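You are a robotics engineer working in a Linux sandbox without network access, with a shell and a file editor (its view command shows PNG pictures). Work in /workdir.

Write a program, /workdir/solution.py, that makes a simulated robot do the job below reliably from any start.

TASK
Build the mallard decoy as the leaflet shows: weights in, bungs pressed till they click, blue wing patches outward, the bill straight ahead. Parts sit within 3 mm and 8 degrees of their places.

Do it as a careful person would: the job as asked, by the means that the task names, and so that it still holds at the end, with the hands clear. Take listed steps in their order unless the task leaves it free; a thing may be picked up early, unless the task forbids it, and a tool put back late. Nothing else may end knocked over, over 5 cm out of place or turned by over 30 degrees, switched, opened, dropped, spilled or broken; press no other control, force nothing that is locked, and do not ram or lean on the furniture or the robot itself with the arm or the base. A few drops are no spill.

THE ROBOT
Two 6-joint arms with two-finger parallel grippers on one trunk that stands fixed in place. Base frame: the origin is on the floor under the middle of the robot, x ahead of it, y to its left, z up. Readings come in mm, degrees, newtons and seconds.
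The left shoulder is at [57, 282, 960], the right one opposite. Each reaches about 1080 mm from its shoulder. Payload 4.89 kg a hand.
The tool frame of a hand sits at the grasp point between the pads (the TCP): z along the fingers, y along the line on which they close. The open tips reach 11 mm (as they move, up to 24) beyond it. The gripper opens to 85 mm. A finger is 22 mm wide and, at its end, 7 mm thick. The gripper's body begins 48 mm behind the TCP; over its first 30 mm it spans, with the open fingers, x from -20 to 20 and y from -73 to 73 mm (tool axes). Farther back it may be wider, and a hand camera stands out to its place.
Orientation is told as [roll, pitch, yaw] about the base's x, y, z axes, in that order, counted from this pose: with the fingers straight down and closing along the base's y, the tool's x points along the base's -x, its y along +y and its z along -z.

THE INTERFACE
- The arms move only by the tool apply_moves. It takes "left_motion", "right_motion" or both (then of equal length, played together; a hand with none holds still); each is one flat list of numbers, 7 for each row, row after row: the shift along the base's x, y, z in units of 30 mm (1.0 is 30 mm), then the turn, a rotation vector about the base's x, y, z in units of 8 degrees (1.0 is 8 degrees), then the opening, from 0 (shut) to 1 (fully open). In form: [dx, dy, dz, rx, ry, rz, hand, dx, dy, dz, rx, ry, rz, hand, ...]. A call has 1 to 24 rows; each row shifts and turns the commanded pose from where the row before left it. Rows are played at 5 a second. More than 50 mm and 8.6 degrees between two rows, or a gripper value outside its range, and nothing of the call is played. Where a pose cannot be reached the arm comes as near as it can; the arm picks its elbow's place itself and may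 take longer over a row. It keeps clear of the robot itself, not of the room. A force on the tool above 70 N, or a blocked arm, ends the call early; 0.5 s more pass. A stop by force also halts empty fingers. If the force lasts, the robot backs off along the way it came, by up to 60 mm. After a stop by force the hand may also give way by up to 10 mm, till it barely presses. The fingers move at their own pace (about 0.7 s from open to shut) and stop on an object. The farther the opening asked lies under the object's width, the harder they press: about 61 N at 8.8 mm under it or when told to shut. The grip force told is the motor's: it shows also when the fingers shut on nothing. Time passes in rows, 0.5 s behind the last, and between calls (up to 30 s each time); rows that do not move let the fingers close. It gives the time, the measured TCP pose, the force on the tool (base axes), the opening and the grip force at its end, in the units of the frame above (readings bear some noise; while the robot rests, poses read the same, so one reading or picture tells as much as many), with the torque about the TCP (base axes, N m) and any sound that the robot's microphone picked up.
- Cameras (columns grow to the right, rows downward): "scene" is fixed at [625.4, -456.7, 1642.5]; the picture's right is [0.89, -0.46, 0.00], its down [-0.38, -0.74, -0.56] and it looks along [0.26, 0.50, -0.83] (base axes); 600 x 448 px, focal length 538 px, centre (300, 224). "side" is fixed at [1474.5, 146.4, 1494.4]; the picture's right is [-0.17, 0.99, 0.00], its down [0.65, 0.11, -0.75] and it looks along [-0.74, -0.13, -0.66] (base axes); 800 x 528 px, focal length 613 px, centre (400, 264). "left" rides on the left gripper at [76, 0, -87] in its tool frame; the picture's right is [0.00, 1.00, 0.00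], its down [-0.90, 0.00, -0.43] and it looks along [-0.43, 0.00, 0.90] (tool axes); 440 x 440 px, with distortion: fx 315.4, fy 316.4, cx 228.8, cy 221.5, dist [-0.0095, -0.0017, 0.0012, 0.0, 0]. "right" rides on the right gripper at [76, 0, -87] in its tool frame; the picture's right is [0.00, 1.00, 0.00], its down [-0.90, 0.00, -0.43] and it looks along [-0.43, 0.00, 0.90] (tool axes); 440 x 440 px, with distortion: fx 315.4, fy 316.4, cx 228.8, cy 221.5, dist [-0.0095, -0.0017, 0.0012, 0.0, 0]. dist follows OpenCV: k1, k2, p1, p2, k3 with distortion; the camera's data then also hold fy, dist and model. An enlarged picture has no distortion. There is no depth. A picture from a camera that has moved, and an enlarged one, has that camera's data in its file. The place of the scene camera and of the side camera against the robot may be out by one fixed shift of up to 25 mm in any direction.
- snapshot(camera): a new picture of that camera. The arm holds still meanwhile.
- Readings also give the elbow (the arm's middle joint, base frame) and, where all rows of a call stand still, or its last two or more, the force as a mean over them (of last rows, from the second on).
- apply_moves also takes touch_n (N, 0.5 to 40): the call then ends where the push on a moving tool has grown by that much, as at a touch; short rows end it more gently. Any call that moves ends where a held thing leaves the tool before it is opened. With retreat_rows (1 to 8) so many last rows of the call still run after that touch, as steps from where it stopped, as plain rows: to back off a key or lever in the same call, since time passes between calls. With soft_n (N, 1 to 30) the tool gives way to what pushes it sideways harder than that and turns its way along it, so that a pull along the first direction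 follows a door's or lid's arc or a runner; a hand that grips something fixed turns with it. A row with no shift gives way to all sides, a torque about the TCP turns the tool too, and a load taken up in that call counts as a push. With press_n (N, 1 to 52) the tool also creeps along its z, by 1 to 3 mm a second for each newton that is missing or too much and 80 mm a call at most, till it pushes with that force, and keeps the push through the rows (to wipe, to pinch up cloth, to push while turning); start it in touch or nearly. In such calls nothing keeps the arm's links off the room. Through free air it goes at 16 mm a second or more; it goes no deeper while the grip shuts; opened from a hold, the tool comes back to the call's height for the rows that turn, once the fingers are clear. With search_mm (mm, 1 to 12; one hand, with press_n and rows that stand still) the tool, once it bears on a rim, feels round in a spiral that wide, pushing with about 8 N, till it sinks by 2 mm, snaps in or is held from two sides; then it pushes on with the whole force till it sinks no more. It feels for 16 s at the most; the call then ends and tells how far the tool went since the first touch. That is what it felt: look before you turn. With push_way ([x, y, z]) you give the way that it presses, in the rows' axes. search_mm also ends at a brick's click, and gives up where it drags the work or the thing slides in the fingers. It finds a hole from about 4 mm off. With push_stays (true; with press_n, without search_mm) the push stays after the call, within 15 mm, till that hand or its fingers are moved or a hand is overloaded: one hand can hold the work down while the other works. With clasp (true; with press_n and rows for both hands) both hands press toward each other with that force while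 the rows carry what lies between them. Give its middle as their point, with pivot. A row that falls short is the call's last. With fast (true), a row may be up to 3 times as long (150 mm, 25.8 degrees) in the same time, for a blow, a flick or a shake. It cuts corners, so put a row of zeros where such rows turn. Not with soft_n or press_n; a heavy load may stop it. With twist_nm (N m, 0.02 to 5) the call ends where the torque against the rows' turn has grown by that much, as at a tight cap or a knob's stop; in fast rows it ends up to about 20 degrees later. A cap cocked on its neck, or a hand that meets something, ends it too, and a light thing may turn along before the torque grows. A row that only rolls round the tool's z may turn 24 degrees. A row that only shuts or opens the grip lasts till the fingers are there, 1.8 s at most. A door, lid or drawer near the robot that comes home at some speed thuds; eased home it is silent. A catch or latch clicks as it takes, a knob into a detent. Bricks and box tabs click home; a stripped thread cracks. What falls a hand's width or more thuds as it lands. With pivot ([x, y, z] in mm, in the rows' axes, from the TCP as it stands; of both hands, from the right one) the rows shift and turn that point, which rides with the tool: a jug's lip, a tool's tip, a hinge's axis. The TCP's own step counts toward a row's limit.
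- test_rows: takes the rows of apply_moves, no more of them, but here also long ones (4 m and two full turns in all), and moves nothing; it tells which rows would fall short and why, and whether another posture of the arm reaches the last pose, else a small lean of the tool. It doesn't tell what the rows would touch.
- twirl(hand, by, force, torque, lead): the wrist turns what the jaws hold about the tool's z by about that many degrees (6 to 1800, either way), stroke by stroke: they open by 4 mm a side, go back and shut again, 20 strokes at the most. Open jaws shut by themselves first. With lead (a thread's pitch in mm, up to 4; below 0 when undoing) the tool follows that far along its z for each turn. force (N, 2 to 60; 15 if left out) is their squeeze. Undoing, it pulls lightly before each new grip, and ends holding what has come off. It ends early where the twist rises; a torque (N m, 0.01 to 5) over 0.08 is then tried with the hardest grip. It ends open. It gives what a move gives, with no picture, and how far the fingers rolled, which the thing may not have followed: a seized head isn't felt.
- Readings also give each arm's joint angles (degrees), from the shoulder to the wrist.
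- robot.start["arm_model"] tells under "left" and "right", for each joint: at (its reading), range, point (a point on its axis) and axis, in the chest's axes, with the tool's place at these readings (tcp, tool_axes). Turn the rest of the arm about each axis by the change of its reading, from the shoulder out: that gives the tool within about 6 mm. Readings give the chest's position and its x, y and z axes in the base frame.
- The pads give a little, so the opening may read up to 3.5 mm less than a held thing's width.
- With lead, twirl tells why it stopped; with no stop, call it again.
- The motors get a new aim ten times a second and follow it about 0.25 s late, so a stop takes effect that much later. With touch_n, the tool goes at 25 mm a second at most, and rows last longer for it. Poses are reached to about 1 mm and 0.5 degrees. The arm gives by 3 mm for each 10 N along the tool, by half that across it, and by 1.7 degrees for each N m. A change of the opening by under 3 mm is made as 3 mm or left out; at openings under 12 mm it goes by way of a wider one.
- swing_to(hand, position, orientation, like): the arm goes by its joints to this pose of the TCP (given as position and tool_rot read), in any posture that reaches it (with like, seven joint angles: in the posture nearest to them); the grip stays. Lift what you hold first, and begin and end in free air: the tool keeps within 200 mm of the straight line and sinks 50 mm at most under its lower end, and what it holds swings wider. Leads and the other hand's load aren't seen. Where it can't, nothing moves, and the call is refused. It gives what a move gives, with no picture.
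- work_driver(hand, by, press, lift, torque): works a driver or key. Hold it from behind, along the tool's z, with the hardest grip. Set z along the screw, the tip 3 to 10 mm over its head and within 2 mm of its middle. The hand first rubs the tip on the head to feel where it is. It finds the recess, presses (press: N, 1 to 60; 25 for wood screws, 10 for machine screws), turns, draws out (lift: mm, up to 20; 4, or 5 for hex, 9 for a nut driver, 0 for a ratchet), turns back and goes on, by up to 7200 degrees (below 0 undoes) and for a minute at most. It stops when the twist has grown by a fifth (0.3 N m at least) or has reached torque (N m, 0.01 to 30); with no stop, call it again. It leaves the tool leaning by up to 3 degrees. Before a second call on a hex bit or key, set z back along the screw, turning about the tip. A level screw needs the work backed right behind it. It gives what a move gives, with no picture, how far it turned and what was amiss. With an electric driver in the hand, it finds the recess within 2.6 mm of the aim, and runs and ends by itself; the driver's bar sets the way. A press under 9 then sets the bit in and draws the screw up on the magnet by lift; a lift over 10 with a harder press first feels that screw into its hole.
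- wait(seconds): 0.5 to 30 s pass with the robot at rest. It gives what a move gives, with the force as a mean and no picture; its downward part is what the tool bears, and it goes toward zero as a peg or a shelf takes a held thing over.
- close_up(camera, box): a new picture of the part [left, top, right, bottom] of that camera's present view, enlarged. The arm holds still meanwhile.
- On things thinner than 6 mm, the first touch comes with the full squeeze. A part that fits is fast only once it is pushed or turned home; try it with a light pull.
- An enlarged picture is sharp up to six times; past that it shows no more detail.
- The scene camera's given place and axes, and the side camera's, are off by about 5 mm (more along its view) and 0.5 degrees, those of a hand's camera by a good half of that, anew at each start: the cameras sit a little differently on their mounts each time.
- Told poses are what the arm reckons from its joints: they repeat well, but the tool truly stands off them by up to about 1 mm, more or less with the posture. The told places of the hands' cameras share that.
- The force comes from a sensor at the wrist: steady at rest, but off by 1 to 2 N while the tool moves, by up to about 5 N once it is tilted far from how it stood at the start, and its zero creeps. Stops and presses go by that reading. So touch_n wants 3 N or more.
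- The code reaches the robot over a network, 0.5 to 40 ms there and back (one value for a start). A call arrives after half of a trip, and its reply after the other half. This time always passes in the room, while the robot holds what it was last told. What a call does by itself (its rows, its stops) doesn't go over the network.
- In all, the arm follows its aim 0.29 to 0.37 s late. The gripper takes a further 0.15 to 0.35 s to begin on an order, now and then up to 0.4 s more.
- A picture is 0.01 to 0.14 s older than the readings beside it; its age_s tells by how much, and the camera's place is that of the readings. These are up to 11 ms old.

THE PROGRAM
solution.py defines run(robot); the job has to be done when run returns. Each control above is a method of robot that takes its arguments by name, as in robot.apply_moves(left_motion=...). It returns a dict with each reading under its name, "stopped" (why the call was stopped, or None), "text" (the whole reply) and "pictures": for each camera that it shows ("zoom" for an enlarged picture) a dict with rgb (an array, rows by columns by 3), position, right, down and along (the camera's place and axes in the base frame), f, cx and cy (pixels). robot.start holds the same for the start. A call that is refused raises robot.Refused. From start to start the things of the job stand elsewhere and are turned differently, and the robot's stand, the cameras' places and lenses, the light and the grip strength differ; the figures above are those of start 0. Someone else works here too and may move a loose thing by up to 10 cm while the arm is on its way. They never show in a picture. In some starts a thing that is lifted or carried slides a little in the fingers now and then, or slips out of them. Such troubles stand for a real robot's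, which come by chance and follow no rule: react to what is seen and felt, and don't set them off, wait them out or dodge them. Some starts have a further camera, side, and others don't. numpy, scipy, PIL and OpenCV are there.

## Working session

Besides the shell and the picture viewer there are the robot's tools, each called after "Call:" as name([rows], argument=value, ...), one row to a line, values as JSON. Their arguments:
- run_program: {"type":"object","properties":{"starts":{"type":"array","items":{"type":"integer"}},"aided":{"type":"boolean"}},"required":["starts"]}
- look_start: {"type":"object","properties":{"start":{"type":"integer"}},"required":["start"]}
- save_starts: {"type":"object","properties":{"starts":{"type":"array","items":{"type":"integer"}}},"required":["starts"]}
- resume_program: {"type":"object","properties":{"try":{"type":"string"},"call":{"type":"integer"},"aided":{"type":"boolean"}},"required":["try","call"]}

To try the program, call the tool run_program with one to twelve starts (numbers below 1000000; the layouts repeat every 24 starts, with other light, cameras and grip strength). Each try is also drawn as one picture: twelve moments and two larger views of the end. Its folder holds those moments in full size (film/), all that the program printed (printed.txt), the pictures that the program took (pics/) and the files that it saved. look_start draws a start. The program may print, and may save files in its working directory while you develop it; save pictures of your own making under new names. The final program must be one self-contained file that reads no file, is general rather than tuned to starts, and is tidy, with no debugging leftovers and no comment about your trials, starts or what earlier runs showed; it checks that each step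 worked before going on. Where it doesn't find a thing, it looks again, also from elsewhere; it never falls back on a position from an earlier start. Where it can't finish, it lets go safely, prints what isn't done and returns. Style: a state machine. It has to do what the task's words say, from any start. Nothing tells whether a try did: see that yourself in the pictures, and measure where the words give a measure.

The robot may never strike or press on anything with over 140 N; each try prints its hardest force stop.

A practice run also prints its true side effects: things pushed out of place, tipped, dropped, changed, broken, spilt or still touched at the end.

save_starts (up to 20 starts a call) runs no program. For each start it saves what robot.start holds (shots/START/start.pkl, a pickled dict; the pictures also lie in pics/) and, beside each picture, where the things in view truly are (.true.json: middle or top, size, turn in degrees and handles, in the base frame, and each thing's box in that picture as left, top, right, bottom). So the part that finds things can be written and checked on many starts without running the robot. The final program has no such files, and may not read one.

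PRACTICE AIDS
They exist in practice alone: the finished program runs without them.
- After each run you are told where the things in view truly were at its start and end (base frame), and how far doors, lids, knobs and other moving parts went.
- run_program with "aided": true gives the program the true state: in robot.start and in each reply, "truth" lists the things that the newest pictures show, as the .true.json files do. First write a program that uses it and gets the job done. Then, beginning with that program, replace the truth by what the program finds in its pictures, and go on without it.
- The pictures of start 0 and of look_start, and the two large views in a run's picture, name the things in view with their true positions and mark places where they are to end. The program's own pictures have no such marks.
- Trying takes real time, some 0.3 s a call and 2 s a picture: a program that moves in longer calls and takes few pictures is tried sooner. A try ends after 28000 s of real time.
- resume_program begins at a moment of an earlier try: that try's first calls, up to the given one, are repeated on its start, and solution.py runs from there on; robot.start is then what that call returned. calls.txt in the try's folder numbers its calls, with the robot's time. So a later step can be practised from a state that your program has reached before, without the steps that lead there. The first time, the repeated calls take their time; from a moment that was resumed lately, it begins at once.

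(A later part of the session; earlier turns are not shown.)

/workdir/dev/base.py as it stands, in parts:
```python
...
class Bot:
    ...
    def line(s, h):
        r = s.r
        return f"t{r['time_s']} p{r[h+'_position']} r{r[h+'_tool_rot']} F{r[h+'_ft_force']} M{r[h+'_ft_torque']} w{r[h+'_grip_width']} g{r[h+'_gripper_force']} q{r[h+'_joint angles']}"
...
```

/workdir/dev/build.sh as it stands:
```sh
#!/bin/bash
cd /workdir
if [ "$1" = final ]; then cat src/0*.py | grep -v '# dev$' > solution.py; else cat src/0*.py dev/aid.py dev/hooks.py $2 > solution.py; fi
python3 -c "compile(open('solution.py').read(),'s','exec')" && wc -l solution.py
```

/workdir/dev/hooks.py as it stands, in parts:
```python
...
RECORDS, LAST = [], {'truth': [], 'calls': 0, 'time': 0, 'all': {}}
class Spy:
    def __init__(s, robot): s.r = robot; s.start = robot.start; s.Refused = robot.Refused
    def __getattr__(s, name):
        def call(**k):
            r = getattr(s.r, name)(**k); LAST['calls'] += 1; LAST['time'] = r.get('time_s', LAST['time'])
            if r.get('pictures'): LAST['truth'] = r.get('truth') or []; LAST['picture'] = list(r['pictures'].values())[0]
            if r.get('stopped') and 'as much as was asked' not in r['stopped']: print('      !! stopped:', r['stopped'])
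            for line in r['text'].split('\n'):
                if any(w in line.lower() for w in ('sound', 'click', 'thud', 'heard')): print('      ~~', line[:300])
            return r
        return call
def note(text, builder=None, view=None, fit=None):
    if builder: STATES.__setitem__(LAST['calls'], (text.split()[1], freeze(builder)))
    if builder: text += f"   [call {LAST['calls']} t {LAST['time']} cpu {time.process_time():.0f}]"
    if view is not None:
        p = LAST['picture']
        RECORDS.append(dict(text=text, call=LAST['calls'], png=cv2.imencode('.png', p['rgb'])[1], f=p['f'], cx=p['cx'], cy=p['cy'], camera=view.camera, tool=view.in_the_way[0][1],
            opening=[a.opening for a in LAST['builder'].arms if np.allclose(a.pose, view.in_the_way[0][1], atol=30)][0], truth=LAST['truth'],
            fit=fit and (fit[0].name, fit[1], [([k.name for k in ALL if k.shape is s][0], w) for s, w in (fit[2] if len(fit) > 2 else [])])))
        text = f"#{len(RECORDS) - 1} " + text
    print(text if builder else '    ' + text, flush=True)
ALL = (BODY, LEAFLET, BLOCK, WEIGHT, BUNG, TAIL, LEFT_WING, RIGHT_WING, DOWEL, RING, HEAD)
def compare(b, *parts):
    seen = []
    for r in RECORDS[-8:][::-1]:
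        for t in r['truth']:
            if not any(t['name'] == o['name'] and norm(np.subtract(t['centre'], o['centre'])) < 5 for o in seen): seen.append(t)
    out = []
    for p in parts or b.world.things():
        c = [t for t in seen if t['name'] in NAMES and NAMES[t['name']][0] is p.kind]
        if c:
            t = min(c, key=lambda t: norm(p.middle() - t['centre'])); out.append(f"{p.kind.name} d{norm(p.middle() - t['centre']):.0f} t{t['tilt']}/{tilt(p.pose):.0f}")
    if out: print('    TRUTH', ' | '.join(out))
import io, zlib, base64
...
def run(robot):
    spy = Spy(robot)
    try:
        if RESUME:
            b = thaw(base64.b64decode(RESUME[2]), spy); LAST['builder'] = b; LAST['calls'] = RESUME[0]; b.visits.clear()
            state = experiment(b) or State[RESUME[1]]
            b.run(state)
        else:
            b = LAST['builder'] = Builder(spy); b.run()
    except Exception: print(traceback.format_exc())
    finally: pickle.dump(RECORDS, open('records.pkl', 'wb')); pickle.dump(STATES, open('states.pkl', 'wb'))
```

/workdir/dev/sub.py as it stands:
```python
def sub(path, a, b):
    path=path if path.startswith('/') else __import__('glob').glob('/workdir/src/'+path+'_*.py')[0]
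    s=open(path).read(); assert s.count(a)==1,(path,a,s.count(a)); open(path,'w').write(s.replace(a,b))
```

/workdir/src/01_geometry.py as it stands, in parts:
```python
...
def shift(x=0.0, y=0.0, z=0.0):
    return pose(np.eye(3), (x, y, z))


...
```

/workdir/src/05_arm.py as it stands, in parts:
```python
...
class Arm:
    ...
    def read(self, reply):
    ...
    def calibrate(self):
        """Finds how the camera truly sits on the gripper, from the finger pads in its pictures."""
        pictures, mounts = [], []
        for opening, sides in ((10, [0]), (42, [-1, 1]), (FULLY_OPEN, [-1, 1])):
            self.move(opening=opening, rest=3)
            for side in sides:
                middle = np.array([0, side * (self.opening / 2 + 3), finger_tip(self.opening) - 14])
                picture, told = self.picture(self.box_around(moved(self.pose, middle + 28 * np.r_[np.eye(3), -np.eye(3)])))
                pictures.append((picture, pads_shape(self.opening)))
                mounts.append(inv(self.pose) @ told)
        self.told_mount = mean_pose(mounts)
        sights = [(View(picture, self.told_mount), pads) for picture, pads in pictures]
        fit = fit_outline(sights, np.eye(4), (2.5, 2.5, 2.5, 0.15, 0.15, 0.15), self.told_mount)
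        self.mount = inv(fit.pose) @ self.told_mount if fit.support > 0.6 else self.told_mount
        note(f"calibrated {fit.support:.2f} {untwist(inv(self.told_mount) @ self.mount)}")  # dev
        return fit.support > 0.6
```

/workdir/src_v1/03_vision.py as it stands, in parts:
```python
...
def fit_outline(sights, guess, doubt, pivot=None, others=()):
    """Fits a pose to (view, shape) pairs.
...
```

```bash
cd /workdir && cat > dev/brief.sh <<'E'
#!/bin/bash
# one line of states per run, and the oddities
for r in "$@"; do echo "### $r"; grep -E '^==' $r/printed.txt | awk '{ if ($3 != last) printf "\n  %s:", $3; last=$3; printf " %s", $2 }' | sed -e 's/PLAN FETCH GRASP CARRY ALIGN SEAT CHECK/OK/g' | tr -d '\n' | sed -e 's/  */ /g'; echo; grep -E '!!|astray|Traceback|Error|Not done|thud|calibrated|body found|examined' $r/printed.txt | cut -c1-170; done
E
chmod +x dev/brief.sh; dev/brief.sh runs/017_start[01245]
```

```text
### runs/017_start0
 weight: CALIBRATE SURVEY OK OK PLAN bung: EXAMINE OK PLAN PRESS CHECK PLAN OK PLAN PLAN tail: FETCH GRASP CARRY ALIGN SEAT CHECK PLAN PLAN left: FETCH GRASP CARRY ALIGN SEAT CHECK PLAN PLAN right: FETCH GRASP CARRY SET_DOWN OK PLAN PLAN dowel: FETCH GRASP CARRY ALIGN SEAT CHECK PLAN PLAN ring: FETCH GRASP CARRY ALIGN SEAT CHECK PLAN PLAN head: FETCH GRASP CARRY SET_DOWN OK PLAN PLAN INSPECT FINISH
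    calibrated 0.99 [-1.96  2.26  2.4  -0.24 -0.03 -0.05]
    calibrated 1.00 [ 1.64 -0.63 -3.71  0.05  0.03  0.06]
    body found q 0.90 support 0.92 n 1296 at [876.27 189.97 739.68   0.     0.    90.8 ] from [876.25 189.31 739.26   0.     0.    90.5 ]
    body found q 0.85 support 0.88 n 2756 at [876.37 190.05 739.58   0.     0.    90.82] from [876.45 190.84 739.68   0.     0.    91.55]
    examined: 0.76 n 1121 at [655.79 145.62 749.35] tilt 0
### runs/017_start1
 weight: CALIBRATE SURVEY OK OK PLAN bung: FETCH GRASP CARRY ALIGN SEAT CHECK PLAN OK PLAN PRESS CHECK PLAN PLAN tail: FETCH GRASP CARRY SET_DOWN OK PLAN PLAN left: FETCH GRASP CARRY ALIGN SEAT CHECK PLAN PLAN right: FETCH GRASP CARRY ALIGN SEAT CHECK PLAN PLAN dowel: FETCH GRASP CARRY ALIGN SEAT CHECK PLAN PRESS CHECK PLAN PLAN ring: FETCH GRASP CARRY ALIGN SEAT CHECK PLAN PLAN head: FETCH GRASP CARRY ALIGN SEAT CHECK PLAN PLAN INSPECT FINISH
    calibrated 0.99 [ 1.17 -0.86  3.97 -0.09 -0.13  0.19]
    calibrated 1.00 [ 1.25 -0.02  2.86 -0.   -0.01  0.07]
    body found q 0.89 support 0.90 n 1229 at [ 912.29 -125.79  741.97    0.      0.    -98.42] from [ 912.44 -125.75  743.78   -0.     -0.    -98.65]
### runs/017_start2
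 weight: CALIBRATE SURVEY OK OK PLAN bung: FETCH GRASP CARRY ALIGN SEAT CHECK PLAN OK PLAN PLAN tail: FETCH GRASP CARRY ALIGN SEAT CHECK PLAN PLAN left: FETCH GRASP CARRY SET_DOWN OK PLAN PLAN right: FETCH GRASP CARRY ALIGN SEAT CHECK PLAN PLAN dowel: FETCH GRASP CARRY ALIGN SEAT CHECK PLAN PRESS CHECK PLAN PLAN ring: FETCH GRASP CARRY ALIGN SEAT CHECK PLAN PLAN head: FETCH GRASP CARRY SET_DOWN OK PLAN PLAN INSPECT FINISH
    calibrated 0.98 [-2.99  1.05 -0.53  0.03 -0.02  0.27]
    calibrated 1.00 [ 1.61 -0.73  2.52 -0.29  0.14 -0.2 ]
    body found q 0.90 support 0.90 n 1165 at [867.29 104.54 740.02  -0.    -0.   -81.26] from [867.6  105.49 740.01   0.     0.   -81.57]
### runs/017_start4
 weight: CALIBRATE SURVEY OK OK PLAN bung: FETCH GRASP CARRY ALIGN SEAT CHECK PLAN OK PLAN PLAN tail: FETCH GRASP CARRY ALIGN SEAT CHECK PLAN PLAN left: FETCH GRASP CARRY ALIGN SEAT CHECK PLAN PLAN right: FETCH GRASP CARRY ALIGN SEAT CHECK PLAN PLAN dowel: FETCH GRASP CARRY ALIGN SEAT CHECK PLAN PLAN ring: FETCH GRASP PLAN EXAMINE SURVEY PLAN EXAMINE OK PLAN PLAN head: FETCH GRASP CARRY ALIGN SEAT CHECK PLAN PLAN INSPECT FINISH
    calibrated 0.99 [-0.97 -1.14  6.79 -0.14 -0.09 -0.12]
    calibrated 0.99 [ 0.1   2.49 -2.02 -0.17  0.14  0.02]
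    body found q 0.91 support 0.87 n 1106 at [915.13 -84.1  739.95  -0.     0.   -64.87] from [914.64 -82.2  739.86   0.     0.   -64.84]
    examined: 0.00
    body found q 0.78 support 0.80 n 1642 at [914.97 -84.17 740.21   0.     0.   -65.11] from [915.57 -84.11 740.09   0.     0.   -65.4 ]
    examined: 0.66 n 1120 at [792.91  57.46 744.88] tilt 0
### runs/017_start5
 weight: CALIBRATE SURVEY OK OK PLAN bung: FETCH GRASP CARRY ALIGN SEAT CHECK PLAN OK PLAN PLAN tail: FETCH GRASP CARRY ALIGN SEAT CHECK PLAN PLAN left: FETCH GRASP CARRY ALIGN SEAT CARRY ALIGN SEAT CHECK PLAN PLAN right: FETCH GRASP CARRY ALIGN SEAT CHECK PLAN PLAN dowel: FETCH GRASP CARRY ALIGN SEAT CHECK PLAN PLAN ring: FETCH GRASP CARRY ALIGN SEAT CHECK PLAN PLAN head: FETCH GRASP CARRY ALIGN SEAT CHECK PLAN PLAN INSPECT FINISH
    calibrated 0.99 [-0.49 -0.67 -2.84 -0.11 -0.06 -0.16]
    calibrated 1.00 [ 2.97  2.16  1.05  0.29  0.05 -0.15]
    body found q 0.91 support 0.90 n 1011 at [854.29   1.85 739.42  -0.    -0.   -94.31] from [854.6    2.2  738.74  -0.    -0.   -94.5 ]
```

```bash
cd /workdir && grep -n -A28 '== FETCH ring' runs/017_start4/printed.txt | head -48 | cut -c1-200; echo ......; grep -A60 '== FETCH left' runs/017_start5/printed.txt | head -75 | cut -c1-260; echo .....; grep -E 'found|TRUTH' runs/017_start0/printed.txt | cut -c1-200 | head -30
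```

```text
296:== FETCH ring   [call 189 t 345.9 cpu 40]
297-    #77 fetch: 0.93 n 449 [ 0.83  0.54  0.35 -0.01  0.01  0.  ]
298-== GRASP ring   [call 191 t 351.5 cpu 40]
299-    at grasp: off [ 0.21  0.43  0.3   0.49 -0.11 -0.01] force [ 1.2 -0.5  1.2] None
300-    shut: 0.0 of 40.7 force [ 0.9 -0.5  1.4] [ 0.21  0.43  0.3   0.49 -0.11 -0.01]
301-== PLAN ring   [call 195 t 360.0 cpu 40]
302-== EXAMINE ring   [call 195 t 360.0 cpu 40]
303-    look around [np.float64(6.3), np.float64(7.5)]
304-    #78 examine wide
305-    #79 examine close
306-    #80 examine wide
307-    #81 examine close
308-    #82 examine wide
309-    #83 examine close
310-    examined: 0.00
311-== SURVEY ring   [call 206 t 381.4 cpu 42]
312-    #84 survey
313-    #85 survey
314-    #86 survey
315-    #87 survey
316-    #88 survey
317-    #89 survey
318-    #90 survey
319-    #91 survey
320-    body found q 0.78 support 0.80 n 1642 at [914.97 -84.17 740.21   0.     0.   -65.11] from [915.57 -84.11 740.09   0.     0.   -65.4 ]
321-    found dowel block q 0.88 s 5959 at [ 666.66 -117.4   750.09] tilt 0 True
322-    found ring q 0.68 s 2376 at [792.69  56.99 745.48] tilt 178 True
323-    TRUTH body d1 t0/0 | dowel block d1 t0/0 | head d2 t0/0 | ring d2 t0/178 | weight d1 t0/0 | weight d1 t0/0 | bung d1 t0/0 | bung d1 t0/0 | tail d1 t0/0 | left wing d1 t0/0 | right wing d2 t0/0
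324-== PLAN ring   [call 228 t 436.9 cpu 48]
--
337:== FETCH ring   [call 237 t 455.0 cpu 51]
338-    #98 fetch: 0.95 n 451 [ 0.01 -0.26  0.09  0.02 -0.05 -0.  ]
339-== GRASP ring   [call 239 t 461.4 cpu 52]
340-    at grasp: off [ 0.6  -0.19  0.36 -0.    0.18  0.17] force [ 0.9 -0.4  1.8] None
341-    shut: 40.8 of 40.7 force [ 0.9 -0.6  1.8] [ 0.66 -0.16  0.14 -0.    0.08  0.17]
342-== CARRY ring   [call 242 t 468.5 cpu 52]
343-    load 0.5: 0.96 n 389 [ 0.13 -0.2   0.3   0.05 -0.12  0.02]
344-    #99 load
345-    carry Errand.SEAT cost 0.3
346-== ALIGN ring   [call 244 t 473.4 cpu 52]
347-    load 0.5: 0.88 n 312 [ 0.02  0.04 -0.13  0.19 -0.23 -0.01]
348-    #100 load
349-    #101 body 4: 0.71 n 214 [-0.11  1.39 -1.17  0.    0.    0.53] z 739.0
350-    align off 30.66 0.54
351-    load 0.5: 0.93 n 362 [ 0.04 -0.03  0.04 -0.34  0.35  0.19]
352-    #102 load
353-    #103 body 1: 0.72 n 101 [-0.01  1.22  0.25 -0.   -0.   -0.31] z 739.3
354-    align off 1.19 0.56
......
== FETCH left wing   [call 131 t 238.4 cpu 26]
    #50 fetch: 0.86 n 195 [ 1.8   3.06  0.84 -0.02 -0.01  1.32]
== GRASP left wing   [call 135 t 251.5 cpu 26]
    at grasp: off [ 0.38 -0.12 -0.48  0.26 -0.19  0.06] force [-0.3 -0.7 -0.3] None
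    shut: 40.9 of 40.8 force [-0.3 -0.7 -0.4] [ 0.37 -0.15 -0.79  0.26 -0.19  0.06]
== CARRY left wing   [call 138 t 258.9 cpu 26]
    load 0.5: 0.83 n 178 [ 0.17 -0.06  0.09  0.29  0.18  0.15]
    load 3: 0.85 n 179 [-0.01 -0.06  0.28  0.01 -0.29  0.27]
    load 6: 0.85 n 179 [-0.02 -0.06  0.3   0.   -0.29  0.27]
    #51 load
    carry Errand.SEAT cost 0.7
== ALIGN left wing   [call 141 t 266.3 cpu 27]
    load 0.5: 0.87 n 167 [ 0.   -0.06 -0.1  -0.05 -0.37  0.05]
    #52 load
    #53 body 4: 0.91 n 413 [ 0.46 -0.9   0.91 -0.   -0.   -0.04] z 740.3
    align off 27.69 0.39
    load 0.5: 0.82 n 176 [-0.01  0.05 -0.01 -0.14 -0.08 -0.01]
    load 3: 0.84 n 178 [-0.03  0.06  0.01 -0.34 -0.16 -0.01]
    load 6: 0.84 n 179 [-0.01  0.06 -0.02 -0.26 -0.11 -0.02]
    #54 load
    #55 body 1: 0.92 n 400 [-0.42 -0.17 -0.1  -0.   -0.    0.03] z 740.2
    align off 0.28 0.26
== SEAT left wing   [call 144 t 268.4 cpu 28]
    over: [ 0.24  0.58 12.95 -0.26  0.02 -0.03]
    seat: stopped in row 5 (right hand): the force on the tool changed by as much as was asked; the commanded pose now lies on the row's line, as far along as the tool got height 9.45 want 0.0 F [-0.1 -0.4 -0.7]
    press 12: F [ 1.6 -0.2 11.3] z 831.3 above floor inf None
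    load 0.5: 0.73 n 177 [ 0.12  0.28  0.14 -0.44 -0.17  2.56]
    load 3: 0.85 n 177 [-1.33  0.19 -0.9  -0.82  4.93  2.61]
    #56 load
    seated at [ 0.44  0.33  3.81 -0.82  5.01 -2.66]
== CARRY left wing   [call 150 t 278.0 cpu 28]
    load 0.5: 0.88 n 177 [ 0.03  0.01 -0.08  0.13  0.11 -0.04]
    #57 load
    carry Errand.SEAT cost 1.8
== ALIGN left wing   [call 152 t 280.0 cpu 29]
    load 0.5: 0.81 n 168 [ 0.02 -0.07  0.02 -0.08  0.09  0.05]
    load 3: 0.82 n 167 [ 0.04 -0.08  0.04 -0.09  0.16  0.07]
    load 6: 0.83 n 167 [ 0.04 -0.11  0.07 -0.04  0.24  0.11]
    #58 load
    #59 body 4: 0.92 n 393 [ 0.45  0.26  0.11  0.   -0.   -0.08] z 740.3
    align off 29.27 0.27
    load 0.5: 0.83 n 178 [-0.04  0.11 -0.01 -0.13 -0.15 -0.08]
    load 3: 0.82 n 177 [-0.07  0.09  0.02 -0.22 -0.25 -0.02]
    load 6: 0.82 n 177 [-0.05  0.11  0.   -0.21 -0.2  -0.07]
    #60 load
    #61 body 1: 0.93 n 417 [-0.03 -0.1  -0.   -0.   -0.    0.05] z 740.3
    align off 1.16 0.34
== SEAT left wing   [call 155 t 282.2 cpu 30]
    over: [-0.32  0.52 12.64 -0.15  0.08 -0.17]
    seat: stopped in row 6 (right hand): the force on the tool changed by as much as was asked; the commanded pose now lies on the row's line, as far along as the tool got height 0.85 want 0.0 F [ 0.2 -0.3  1.3]
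    load 0.5: 0.82 n 177 [ 0.03 -0.01  0.    0.04 -0.07 -0.03]
    load 3: 0.82 n 177 [-0.   -0.01  0.05 -0.02 -0.16  0.  ]
    load 6: 0.82 n 177 [ 0.01 -0.01  0.04 -0.01 -0.14 -0.  ]
    #62 load
    seated at [-0.13  0.4   0.65 -0.21 -0.05 -0.12]
== CHECK left wing   [call 160 t 289.8 cpu 30]
    #63 body 1.5: 0.86 n 353 [-0.23  0.13  0.04 -0.   -0.   -0.01] z 740.3
    #64 seated: 0.82 n 194 [ 0.02  0.54  0.51  0.16 -0.16  0.  ]
== PLAN left wing   [call 161 t 289.8 cpu 30]
== PLAN left wing   [call 161 t 289.8 cpu 30]
    plan right Errand.SEAT cost 2.1 part [ 873.54 -232.65  739.52    0.      0.     84.28] grip [ -5.06  -1.66  27.61  -7.87  -7.69 178.15]
.....
    body found q 0.90 support 0.92 n 1296 at [876.27 189.97 739.68   0.     0.    90.8 ] from [876.25 189.31 739.26   0.     0.    90.5 ]
    found dowel block q 0.82 s 5972 at [715.75 -68.12 749.68] tilt 0 True
    found head q 0.85 s 13568 at [1040.83 -207.88  771.53] tilt 0 True
    found right wing q 0.78 s 12573 at [ 865.2  -174.72  753.05] tilt 0 True
    found left wing q 0.61 s 9513 at [ 697.32 -175.4   753.05] tilt 0 True
    found tail q 0.86 s 7063 at [846.17 387.89 755.18] tilt 0 True
    found ring q 0.61 s 2059 at [756.26 139.4  744.18] tilt 0 True
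    found bung q 0.95 s 1057 at [896.85 -31.21 749.18] tilt 0 True
    found weight q 0.63 s 398 at [676.97 354.44 754.68] tilt 0 True
    found weight q 0.62 s 289 at [700.34  -5.44 754.68] tilt 0 True
    body found q 0.85 support 0.88 n 2756 at [876.37 190.05 739.58   0.     0.    90.82] from [876.45 190.84 739.68   0.     0.    91.55]
    found dowel block q 0.85 s 9619 at [715.79 -67.16 749.68] tilt 0 True
    found bung q 0.39 s 1044 at [657.25 143.57 750.28] tilt 8 True
    TRUTH body d2 t0/0 | dowel block d0 t0/0 | dowel d0 t0/0 | head d2 t0/0 | right wing d1 t0/0 | left wing d1 t0/0 | tail d1 t0/0 | ring d1 t0/0 | bung d0 t0/0 | weight d1 t0/0 | weight d3 t0/0 | bu
    TRUTH bung d1 t0/0
```

```bash
cd /workdir && cat dev/sub.py dev/lib.py dev/resume.sh dev/show.py dev/data.py dev/aid.py dev/x2.py; ls runs/017_start6/pics | head -20; cat runs/017_start6/pics/002*.json | head -50; head -30 runs/017_start6/calls.txt | cut -c1-200
```

```text
def sub(path, a, b):
    path=path if path.startswith('/') else __import__('glob').glob('/workdir/src/'+path+'_*.py')[0]
    s=open(path).read(); assert s.count(a)==1,(path,a,s.count(a)); open(path,'w').write(s.replace(a,b))
import glob,pickle,time,sys
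for _f in sorted(glob.glob('/workdir/src/0[1-8]*.py')): exec(compile(open(_f).read(),_f,'exec'))
sys.path.insert(0,'/workdir/dev')
from mont import mont
np.set_printoptions(precision=2,suppress=True,linewidth=200)
def overlay(view,shape,where,others=(),k=2,im=None):
    if im is None: im=cv2.resize(np.clip(view.image,0,255).astype(np.uint8),None,fx=k,fy=k,interpolation=cv2.INTER_CUBIC)
    sc=Scan(view,shape,where,where,1,others)
    if len(sc.points):
        o,t=sc.nearest(.35)
        for u,a,b in zip(view.pixels(sc.points),o,t):
            cv2.circle(im,tuple((((u+.5)*k-.5)*16).astype(int).tolist()),22,(0,255,0) if b>.15 and abs(a)<max(.3,.8*sc.pixel) else (255,0,0),-1,cv2.LINE_AA,4)
    return im
VERBOSE=False
def note(text,*a,**k):
    if VERBOSE: print('   ',text)
#!/bin/bash
# resume.sh RUN CALL [extra]
cd /workdir; dev/build.sh dev $3
python3 - <<PY
import pickle,base64,glob
S=pickle.load(open(glob.glob('runs/*$1')[-1]+'/states.pkl','rb')); n,b=S[$2]
open('solution.py','a').write(f"\nRESUME = ($2, {n!r}, {base64.b64encode(b)!r})\n"); print(n,len(b))
PY
# show.py RUN i j k ... : overlays of records
exec(open('/workdir/dev/lib.py').read())
ALL = {k.name:k for k in (BODY, LEAFLET, BLOCK, WEIGHT, BUNG, TAIL, LEFT_WING, RIGHT_WING, DOWEL, RING, HEAD)}
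def view_of(r):
    return View(dict(rgb=cv2.imdecode(r['png'],1),f=r['f'],cx=r['cx'],cy=r['cy']),r['camera'],[(hand_shape(round(r['opening'])),r['tool'])])
def load(run): return pickle.load(open(glob.glob(f'/workdir/runs/*{run}')[-1]+'/records.pkl','rb'))
if __name__=='__main__':
    R=load(sys.argv[1]); ims=[]; labs=[]
    for a in sys.argv[2:]:
        r=R[int(a.rstrip('r'))]; v=view_of(r)
        ims.append(overlay(v,ALL[r['fit'][0]].shape,r['fit'][1],[(ALL[n].shape,w) for n,w in r['fit'][2]]) if r['fit'] and a[-1]!='r' else v.image.astype(np.uint8)); labs.append(a+' '+r['text'][:40])
    mont(ims,'/tmp/m.png',min(len(ims),3 if len(ims) in (5,6,9) else 4),600 if len(ims)<7 else 480,labs)
exec(open('/workdir/dev/show.py').read().split("if __name__")[0])
exec(open('/workdir/dev/aid.py').read())
RUNS=[r.split('/')[-1] for r in sorted(glob.glob('/workdir/runs/01[245]_*')) if glob.glob(r+'/records.pkl')]
def seen_in(R):
    seen=[]
    for r in R:
        for t in r['truth']:
            if not any(t['name']==o['name'] and norm(np.subtract(t['centre'],o['centre']))<5 for o in seen): seen.append(t)
    return seen
def ground_of(v,z=740):
    u,w=np.meshgrid(np.arange(440),np.arange(440)); d=vectors((u-v.centre[0])/v.focal,(w-v.centre[1])/v.focal,1)@v.camera[:3,:3].T
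    return v.eye+d*((z-v.eye[2])/d[...,2:])
NAMES={'decoy body':(BODY,(0,0,0)),'dowel block':(BLOCK,(0,0,0)),'ballast weight':(WEIGHT,(0,0,0)),'wooden bung':(BUNG,(0,0,0)),'decoy tail':(TAIL,(17.7,0,0)),'left wing':(LEFT_WING,(26.92,.33,0)),'right wing':(RIGHT_WING,(26.92,-.33,0)),'neck dowel':(DOWEL,(0,0,0)),'neck ring':(RING,(0,0,0)),'decoy head':(HEAD,(-30,0,0))}
def true_things(truth):
    out=[]
    for t in truth:
        if t['name'] in NAMES:
            k,o=NAMES[t['name']]; out.append(Thing(k,shift(t['centre'][0],t['centre'][1],t['foot_top_z'][0])@turn(z=t['yaw'])@shift(*o)))
    return out
def true_leaflet(truth,ground):
    for t in truth:
        if t['name']=='decoy leaflet':
            P=vectors(*np.meshgrid(np.arange(MAP_SIZE[0])+MAP_CORNER[0],np.arange(MAP_SIZE[1])+MAP_CORNER[1],indexing='ij'),0)
            L=moved(inv(shift(*t['centre'][:2])@turn(z=t['yaw']+90)),P.reshape(-1,3)).reshape(P.shape)
            ground+=np.where(np.abs(L[...,1])<205,np.clip((L[...,0]+85)*2.7,0,270),0).astype(np.float32)
def drop_all(b):
    rng = np.random.default_rng(int(abs(b.robot.start['left_position'][0] * 1000 + b.robot.start['right_position'][1] * 10)))
    w = b.world
    order = [STEPS[i] for i in rng.permutation([0, 2, 4, 5, 6, 7, 9, 8, 3])[:8]]
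    used = []
    for step in order:
        parts = [p for p in w.loose if p.kind is step.kind and p not in used]
        job = plan_transfer(w, parts[0], step, b.arms)
        if not job: continue
        arm, part = job.arm, job.part
        tool = part.pose @ job.grip; near, hover = way_out(tool)
        b.travel(arm, hover, job.width + PICK_SWEEP)
        if not arm.move(near, tool, pace=12, touch_n=6, rest=1): arm.move(*way_out(arm.pose)); continue
        arm.move(opening=0); w.loose.remove(part); arm.load = Thing(part.kind, inv(job.grip))
        goal = shift(z=60) @ w.body.pose @ step.seat(step.meets) @ turn(z=heading(job.goal) - heading(w.body.pose)) @ job.grip if job.final else shift(z=50) @ job.goal @ job.grip
        arm.move(shift(z=APPROACH) @ arm.pose, rest=0)
        poses = route(w, arm, goal)[:-1]
        steps, last = [], arm.pose
        for g in poses:
            st = np.r_[g[:3, 3] - last[:3, 3], untwist(g @ inv(last))[3:]]; c = int(max(norm(st[:3]) / 40, norm(st[3:]) / 8)) + 1
            steps += [st / c / (30, 30, 30, 8, 8, 8)] * c; last = g
        k = int(rng.integers(1, len(steps) + 1)); steps = steps[:k + 2]
        rows = [[*s, 0 if i < k else 1] for i, s in enumerate(steps)] + [[0] * 6 + [1]] * 3
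        for f in range(0, len(rows), 24): arm.read(b.robot.apply_moves(**{arm.name + '_motion': np.ravel(rows[f:f + 24]).tolist()}))
        arm.order = FULLY_OPEN; arm.load = None
        print('dropped', step.kind.name, arm.pose[:3, 3], flush=True)
        arm.move(shift(z=30, x=-10) @ arm.pose, rest=0)
def plan(b):
    if not hasattr(b, 'dropped'):
        b.dropped = True; drop_all(b); globals()['aided_survey'] = lambda b: None
        return State.SURVEY
    seen = []
    for r in RECORDS[-6:]:
        for t in r['truth']:
            if t['name'] in NAMES and not any(t['name'] == o['name'] and norm(np.subtract(t['centre'], o['centre'])) < 5 for o in seen): seen.append(t)
    print(' | '.join(f"{t['name'].split()[-1]} z{t['centre'][2]:.0f} t{t['tilt']}" for t in seen))
    return State.END
Builder.plan = plan
000_left.json
000_left.png
000_right.json
000_right.png
000_scene.json
000_scene.png
000_side.json
000_side.png
002_zoom.json
002_zoom.png
004_zoom.json
004_zoom.png
005_zoom.json
005_zoom.png
008_zoom.json
008_zoom.png
009_zoom.json
009_zoom.png
012_zoom.json
012_zoom.png
{"position": [448.9, 196.7, 1181.6], "right": [-0.0008, 1.0, -0.0001], "down": [0.9022, 0.0008, 0.4314], "along": [0.4314, 0.0002, -0.9022], "f": 949.0, "cx": 219.3, "cy": 20.4, "age_s": 0.048}1 2.2 s apply_moves
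2 2.2 s close_up
3 4.1 s apply_moves
4 4.2 s close_up
5 4.2 s close_up
6 6.1 s apply_moves
7 6.2 s close_up
8 6.2 s close_up
9 8.3 s apply_moves
10 10.4 s apply_moves
11 10.4 s close_up
12 12.2 s apply_moves
13 12.2 s close_up
14 12.2 s close_up
15 14.2 s apply_moves
16 14.2 s close_up
17 14.2 s close_up
18 17.1 s apply_moves
19 17.1 s close_up
20 19.1 s apply_moves
21 19.1 s close_up
22 19.1 s close_up
23 21.1 s apply_moves
24 21.1 s close_up
25 21.1 s close_up
26 24.7 s apply_moves
27 30.2 s apply_moves
28 34.6 s apply_moves
29 34.6 s close_up
30 37.4 s apply_moves
```

```bash
cd /workdir && cat src/02_shapes.py
```

```text
# ---------------------------------------------------------------------------------- shapes
# A solid is a nearly convex stack of rings: an array of (rings, points in a ring, 3).

def smooth(rows, times=3):
    steps = np.arange((len(rows) - 1) * times + 1) / times
    return CubicSpline(np.arange(len(rows)), rows)(steps)


def around(count):
    angles = np.arange(count) * 2 * np.pi / count
    return np.cos(angles), np.sin(angles)


def loft(rows, count=64, power=1.0):
    """Level ellipses, each given as (z, front x, back x, half width)."""
    z, front, back, half = np.transpose(rows)[..., None]
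    cos, sin = (np.sign(v) * np.abs(v) ** power for v in around(count))
    return vectors((front + back) / 2 + (front - back) / 2 * cos, half * sin, z)


def lathe(profile, x=0.0, y=0.0, count=40):
    """Level circles, each given as (radius, z)."""
    return loft([(z, r, -r, r) for r, z in profile], count) + (x, y, 0)


def rod(radius, length, chamfer):
    return lathe([(radius - chamfer, 0), (radius, chamfer), (radius, length - chamfer),
                  (radius - chamfer, length)])


def prism(rows):
    """Level rectangles, each given as (z, least x, most x, least y, most y)."""
    return np.array([[(x0, y0, z), (x1, y0, z), (x1, y1, z), (x0, y1, z)]
                     for z, x0, x1, y0, y1 in rows], float)


def closed(ring):
    return np.r_[ring, ring[:1]]


def circle(radius, z, x=0.0, y=0.0):
    return closed(lathe([(radius, z)], x, y)[0])


def facets(solid):
    """The four corners of each facet, the two lids included."""
    lids = solid[[0, -1]].mean(1, keepdims=True) + 0 * solid[:1]
    rings = np.r_[lids[:1], solid, lids[1:]]
    beside = np.roll(rings, -1, 1)
    return np.stack([rings[:-1], beside[:-1], beside[1:], rings[1:]])


def outward(corners):
    normals = unit(np.cross(corners[2] - corners[0], corners[3] - corners[1]))
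    middles = corners.mean(0)
    return normals * np.sign(np.sum(normals * (middles - middles.mean((0, 1)))))


def bounding_planes(solid):
    planes = ConvexHull(solid.reshape(-1, 3), qhull_options="QJ").equations
    return planes[np.unique(np.round(planes[:, :3] * 12), axis=0, return_index=True)[1]]


def screened(planes, eye, points, slack):
    """Which points a convex solid, shrunk by the slack, hides from the eye."""
    rates = (points - eye) @ planes[:, :3].T
    cuts = -(planes[:, :3] @ eye + planes[:, 3] + slack) / np.where(rates == 0, 1e-12, rates)
    enters = np.where(rates < 0, cuts, 0).max(1)
    return enters < np.minimum(np.where(rates >= 0, cuts, 1).min(1), 1)


def skin(solid, spacing):
    """Evenly spread points on a solid, with their normals."""
    corners = facets(solid)
    points, normals = [], []
    for (a, b, c, d), normal in zip(corners.swapaxes(0, 1), outward(corners)):
        across, along = (int(max(norm(p, axis=1).max(), norm(q, axis=1).max()) / spacing * 1.5) + 2
                         for p, q in ((b - a, c - d), (d - a, c - b)))
        u = np.linspace(0, 1, across)[:, None, None, None]
        v = np.linspace(0, 1, along)[:, None, None]
        spread = (a + (b - a) * u) * (1 - v) + (d + (c - d) * u) * v
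        points.append(spread.reshape(-1, 3))
        normals.append((normal + 0 * spread).reshape(-1, 3))
    points, normals = np.concatenate(points), np.concatenate(normals)
    keep = np.unique(np.round(points / spacing), axis=0, return_index=True)[1]
    return points[keep], normals[keep]


class Shape:
    """Solids with the creases and paint borders that show on them, and the mouths of their bores."""

    def __init__(self, solids, lines=(), paint=None, slack=0.15, spacing=2.0, mouths=()):
        self.solids, self.lines, self.mouths = solids, list(lines), mouths
        self.slack, self.spacing = slack, spacing
        self.sizes = np.array([norm(np.ptp(each.reshape(-1, 3), axis=0)) for each in solids + self.lines])
        self.hulls = [bounding_planes(solid) for solid in solids]
        self.facets = [(corners.mean(0), outward(corners)) for corners in map(facets, solids)]
        skins = [skin(solid, spacing) for solid in solids]
        self.points, self.normals = (np.concatenate(each) for each in zip(*skins))
        self.colours = paint(*self.points.T) if paint else None
        self.middle = (self.points.min(0) + self.points.max(0)) / 2
        self.radius = norm(self.points - self.middle, axis=1).max()

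    def encloses(self, points, margin):
        return np.any([np.max(points @ hull[:, :3].T + hull[:, 3], -1) < margin for hull in self.hulls], 0)

    def hides(self, eye, points, slack):
        hidden = np.any([screened(hull, eye, points, slack) for hull in self.hulls], 0)
        for middle, radius in self.mouths:
            crossing = eye + (points - eye) * (middle[2] - eye[2]) / (points[:, 2:] - eye[2])
            hidden &= norm(crossing - middle, axis=1) > radius
        return hidden

    def edges(self, eye, pixel):
        """Points on the outlines and lines that the eye sees, with their directions.  They lie
        closer on small features."""
        pieces = []
        for solid, (middles, normals) in zip(self.solids, self.facets):
            facing = np.sum(normals * (eye - middles), -1) > 0
            rim = facing[1:] != facing[:-1]
            rib = (facing != np.roll(facing, 1, 1))[1:-1]
            pieces.append((np.r_[solid[rim], solid[:-1][rib]],
                           np.r_[np.roll(solid, -1, 1)[rim], solid[1:][rib]]))
        pieces += [(line[:-1], line[1:]) for line in self.lines]
        starts, ends = (np.concatenate(each) for each in zip(*pieces))
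        owners = np.repeat(np.arange(len(pieces)), [len(piece[0]) for piece in pieces])
        spacing = np.maximum(np.minimum(self.sizes[owners] / 55, 2.5), 2.5 * pixel)
        steps = ends - starts
        lengths = norm(np.cross(steps, unit(starts - eye)), axis=1) / spacing + 1e-9
        total = np.cumsum(lengths)
        marks = np.arange(0.5, total[-1])
        which = np.searchsorted(total, marks)
        points = ends[which] - steps[which] * ((total[which] - marks) / lengths[which])[:, None]
        seen = np.ones(len(points), bool)
        for index, hull in enumerate(self.hulls):
            seen &= (owners[which] == index) | ~screened(hull, eye, points, self.slack)
        return points[seen], steps[which][seen]


# Each part has its origin on its underside, in the socket or the axis that locates it, and its x
# toward the decoy's front.  The body has its origin on the table under its middle.

DECK = 60.9
BORES = ((15, 31), (15, -31))
WING_PEGS = ((-35, 27), (-35, -27))
NECK_X, TAIL_X = 87, -95
UNKNOWN, WHITE, BLACK, GREY, RED, GREEN, YELLOW, BLUE, BROWN, DARK_BROWN, PALE_WOOD, OAK = range(12)


def plain(colour):
    return lambda x, y, z: np.full(len(x), colour)


def body_shape():
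    rows = [(0.9, 117.4, -116.85, 59.75), (8.9, 129.6, -129.5, 64.85), (18.9, 136.7, -137.2, 68.7),
            (30.9, 138.85, -139.8, 69.85), (42.9, 136.8, -137.3, 68.85), (53.9, 129.1, -128.35, 64.7),
            (DECK, 118.95, -117.45, 58.8)]
    hull = loft(smooth(rows), 72, 0.85)
    hull[..., 1] *= 1 + 0.045 * hull[..., 0] / 140
    pegs = [lathe([(4, DECK), (4, DECK + 7.05), (3.25, DECK + 7.8)], *at, 20) for at in WING_PEGS]
    pegs.append(prism([(DECK + z, TAIL_X - h, TAIL_X + h, -h, h)
                       for z, h in ((0, 5.55), (9.2, 5.55), (10.2, 4.55))]))
    lines = [circle(9.38, DECK, *at) for at in BORES] + [circle(6.25, DECK, NECK_X)]
    lines += [vectors([-40, 50], y, DECK) for y in (48.95, -48.95)]
    for x, bow, half in ((-86, -2.65, 33), (-76, -2.8, 38), (56.45, 2.85, 46)):
        y = np.linspace(-half, half, 13)
        lines.append(vectors(x + bow * (y / 49) ** 2, y, DECK))

    def paint(x, y, z):
        return np.select([z > DECK + 1, x > 58, x < -87, x < -77, np.abs(y) > 49],
                         [PALE_WOOD, RED, BLACK, WHITE, WHITE], DARK_BROWN)

    return Shape([hull] + pegs, lines, paint, 0.3, 3, [(np.r_[at, DECK], 8.3) for at in BORES])


def wing_shape(side):
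    """The left wing for side 1, the right one for side -1."""
    cos, sin = around(64)
    x = 65 * cos
    y = polyval(cos, (-0.63, 4.07, -4.32, 1.0)) + sin * polyval(cos, (18.96, 8.16, 1.5, 0.85, -2.29))
    dome = [(8.85, 1, 1, 0), (14.2, 0.971, 0.965, 0.57), (19.6, 0.842, 0.839, 4.15),
            (23.53, 0.646, 0.63, 9.24), (25.86, 0.419, 0.408, 14.2), (26.75, 0.229, 0.1, 13.2)]
    z, length, width, ahead = np.r_[[(0, 0.989, 0.983, 0)], smooth(dome, 2)].T[..., None]
    solid = vectors(x * length + ahead - 26.92, y * width - 0.33, z)

    def patch_border(at):
        return 10.8 + 0.094 * at

    def bar(at):
        """A line across the patch, from the wing's foot to the patch's upper border."""
        cut = np.array([(at, np.interp(at, ring[32::-1, 0], ring[32::-1, 1]), ring[0, 2])
                        for ring in solid])
        top = np.interp(-patch_border(at), -cut[1:, 1], cut[1:, 2])
        return np.r_[cut[cut[:, 2] < top], [(at, patch_border(at), top)]]

    lines = [bar(at) for at in (-53.11, -49.84, -17.35, -13.86)]
    lines.append(np.array([bar(at)[-1] for at in np.linspace(-53.11, -13.86, 7)]))
    lines += [circle(12.6, 0), circle(4.6, 0, -50, -4)]

    def paint(x, y, z):
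        outside = (y * side < patch_border(x)) | (x < -53.1) | (x > -13.9)
        socket = (z < 0.1) & (np.hypot(x, y) < 13)
        return np.select([socket, outside, (x < -49.8) | (x > -17.4)], [UNKNOWN, BROWN, WHITE], BLUE)

    return Shape([solid * (1, side, 1)], [line * (1, side, 1) for line in lines], paint, slack=0.6)


def tail_shape():
    rows = [(0, 17.45, -17.55, 24), (6, 17.35, -20.2, 24.95), (12, 17.55, -28.35, 24.45),
            (18, 15.2, -39, 21.95), (23, 6.6, -45.35, 17.7), (27, -3.55, -51.65, 12.45),
            (29.5, -21.85, -52.8, 8.15), (31, -45.1, -53, 3.25)]
    angles = np.linspace(-np.pi / 2, np.pi / 2, 25)
    cos, sin = np.cos(angles), np.sin(angles)
    border = vectors(-34.94 + 2 * cos ** 2, 14.26 * sin, 22.18 + 9 * cos)
    socket = closed(prism([(0, -6, 6, -6, 6)])[0])

    def paint(x, y, z):
        return np.select([(z < 0.1) & (np.hypot(x, y) < 8), x < -34], [UNKNOWN, WHITE], BLACK)

    return Shape([loft(smooth(rows))], [border, socket], paint, 0.9)


def head_shape():
    skull = [(10, 13.5, -15.1, 15.05), (17, 23.3, -17.6, 17.85), (25, 34.2, -21.4, 21.4),
             (33, 40.2, -22.9, 22.2), (42, 40.4, -22.9, 21.3), (51, 35.2, -20.95, 17.95),
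             (58, 25.85, -15.85, 12.95), (62, 16.4, -8.35, 7), (63.7, 7.6, 0.1, 0.3)]
    bill = [(36, 34.15, 11.25, 10.45), (47, 30.85, 11.1, 8.05), (58, 26.6, 11.5, 5),
            (68, 24.35, 11.75, 3.85), (75, 23.2, 11.2, 3.3), (80, 22.5, 7.95, 3.1),
            (82.25, 22.15, 4.4, 2.1), (82.95, 22.1, 1.65, 0.65)]
    x, z, wide, high = smooth(bill).T[..., None]
    cos, sin = around(32)
    eye = [(3.46 * np.cos(a), 45.93 + 3.46 * np.sin(a)) for a in np.radians([-80, -40, 0, 40, 80])]
    solids = [loft(smooth(skull)), lathe([(19.5, 0), (18.1, 9.7), (17, 22)]),
              vectors(x, wide * cos, z + high * sin), lathe(eye, 20, 17.7, 12), lathe(eye, 20, -17.7, 12)]
    return Shape(solids, [circle(6.5, 0)], lambda x, y, z: np.where(x > 41, YELLOW, GREEN), 0.3)


def weight_shape():
    return Shape([rod(8.8, 30, 1.15)], [circle(7.6, 30), circle(7.6, 0)], plain(GREY), spacing=1.5)


def bung_shape():
    solids = [lathe([(12, 9), (12, 17.5), (10.5, 19)]), lathe([(8, 0), (9.1, 1.15), (9.1, 10)])]
    return Shape(solids, [circle(10.5, 19), circle(12, 17.5)], plain(PALE_WOOD), spacing=1.5)


def dowel_shape():
    lines = [circle(4.6, 50), circle(6, 48.6), circle(4.6, 0), circle(6, 1.4)]
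    return Shape([rod(6, 50, 1.4)], lines, plain(PALE_WOOD), spacing=1.5)


def ring_shape():
    lines = [circle(radius, z) for radius in (19.5, 7.4) for z in (0, 9)] + [circle(20.5, 8)]
    return Shape([rod(20.5, 9, 1)], lines, lambda x, y, z: np.where(np.hypot(x, y) > 7, WHITE, DARK_BROWN))


def block_shape():
    solid = prism([(z, -30, 30, -30, 30) for z in (0, 20)])
    return Shape([solid], [closed(solid[1])], plain(OAK))


def leaflet_shape():
    def paint(x, y, z):
        return np.where((x < 0.52 * z - 94) & (z < 130), WHITE, UNKNOWN)

    return Shape([prism([(0, -95, 96, -210, 210), (265, 41, 44, -210, 210)])], (), paint, spacing=4)


def finger_tip(opening):
    """How far the finger tips reach beyond the TCP."""
    shut = 1 - opening / 85
    return np.sqrt(57.15 ** 2 - (opening / 2 - 5.34) ** 2) - 31.99 - 0.51 * shut + 0.12 * shut ** 2


def pad_outline(opening):
    """The x and z of a finger pad's rim, from one upper corner round the tip to the other."""
    arc = np.radians(np.linspace(0, 90, 7))
    half = np.r_[[(10.98, -37.46)], np.c_[6.08 + 4.9 * np.cos(arc), 4.9 * np.sin(arc) - 4.9]]
    return np.r_[half, half[::-1] * (-1, 1)] + (0, finger_tip(opening))


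def pads_shape(opening):
    """The edges of the finger pads that face the hand's camera, in the tool frame."""
    x, z = pad_outline(opening).T
    inner = opening / 2 + 0.14 - 0.17 * (1 - opening / 85)
    first = 3 if opening > 20 else 9
    lines = [vectors(x[first:], inner, z[first:]), vectors(x[3], [inner, inner + 6.62], z[3]),
             vectors(x[0], [inner + 1.56, inner + 6.62], z[0]), vectors(-x[0], [inner, inner + 3], z[0])]
    lines += [vectors(x[0], inner + depth, [z[0], z.max() - 4]) for depth in (1.56, 6.62)]
    palm = prism([(depth, -5, 5, -5, 5) for depth in (-200, -190)])
    return Shape([palm], [line * (1, side, 1) for line in lines for side in (1, -1)], spacing=10)


@lru_cache(maxsize=None)
def hand_shape(opening, sweep=0):
    """The gripper in its tool frame, with the room that the fingers need to open by the sweep."""
    inner, outer, tip = opening / 2, (opening + sweep) / 2, finger_tip(opening)
    x, z = pad_outline(opening).T
    finger = [np.array([vectors(x, y, z) for y in (inner, outer + 6.7)]),
              prism([(depth, -7.5, 7.5, inner + 6, outer + 13.5) for depth in (tip - 41, tip - 6)]),
              prism([(tip - 38, -14, 14, inner, outer + 14), (tip - 45, -14, 14, inner - 1, outer + 28),
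                     (tip - 49, -14, 14, inner - 2, outer + 32), (-72, -20, 20, 8, 73),
                     (-110, -20, 20, 8, 73)])]
    palm = [prism([(-48, -20, 20, -35, 35), (-78, -20, 20, -40, 40)]),
            lathe([(42, -78), (45, -200)], count=12),
            prism([(depth, -68, -38, -25, 25) for depth in (-88, -152)])]
    return Shape([solid * (1, side, 1) for solid in finger for side in (1, -1)] + palm, spacing=5)


CAMERA_HOUSING = Shape([np.array([vectors([58, 94, 110, 74], y, [-94, -77, -111, -129])
                                  for y in (-20, 20)])], spacing=5)


def hand_points(opening, sweep=0):
    return np.r_[hand_shape(round(opening), sweep).points, CAMERA_HOUSING.points]
```

```bash
cd /workdir && python3 - <<'E'
exec(open('dev/sub.py').read())
sub('05', '''        fit = fit_outline(sights, np.eye(4), (2.5, 2.5, 2.5, 0.15, 0.15, 0.15), self.told_mount)
        self.mount = inv(fit.pose) @ self.told_mount if fit.support > 0.6 else self.told_mount
''', '''        guesses = [shift(*self.told_mount[:3, 2] * depth) for depth in (0, -7, 7, -14, 14)]
        fit = max((fit_outline(sights, guess, (3, 3, 3, 0.15, 0.15, 0.15), self.told_mount) for guess in guesses),
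                  key=lambda fit: fit.support)
        self.mount = inv(fit.pose) @ self.told_mount if fit.support > 0.6 else self.told_mount
''')
sub('05', "        return fit.support > 0.6", "        return fit.support > 0.8")
E
cat > dev/verdict.py <<'E'
E
rm dev/verdict.py
python3 - <<'E'
import re
s=open('/workdir/dev/hooks.py').read()
s=s.replace("    finally: pickle.dump(RECORDS", "    finally: brief(); pickle.dump(RECORDS")
s=s.replace("    print(text if builder else '    ' + text, flush=True)", "    say(text if builder else '    ' + text)")
s=s.replace("print('      !! stopped:', r['stopped'])","say('      !! stopped: ' + r['stopped'])").replace("print('      ~~', line[:300])","say('      ~~ ' + line[:300])").replace("if out: print('    TRUTH', ' | '.join(out))","if out: say('    TRUTH ' + ' | '.join(out))")
s=s.replace("class Spy:", '''LOG = []
def say(text): LOG.append(text)
def brief():
    open('log.txt', 'w').write('\\n'.join(LOG) + '\\n')
    out, last = '', None
    for l in LOG:
        w = l.split()
        if l.startswith('=='):
            if w[1] == 'FETCH' and w[2] != last: out += f' |{w[2]}:'; last = w[2]
            if w[1] != 'PLAN': out += ' ' + w[1]
        elif 'left the tool' in l: out += ' <slip>'
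        elif 'INJECT' in l: out += ' <inject>'
        elif 'thud' in l: out += ' <thud>'
        elif '!!' in l: out += ' <' + l[18:90] + '>'
        elif 'astray' in l: out += ' <astray>'
    print(out.replace('FETCH GRASP CARRY ALIGN SEAT CHECK', 'ok').replace('FETCH GRASP CARRY', 'pick').replace('ALIGN SEAT CHECK', 'put'))
class Spy:''')
open('/workdir/dev/hooks.py','w').write(s)
E
dev/build.sh dev
```

```text
2238 solution.py
```

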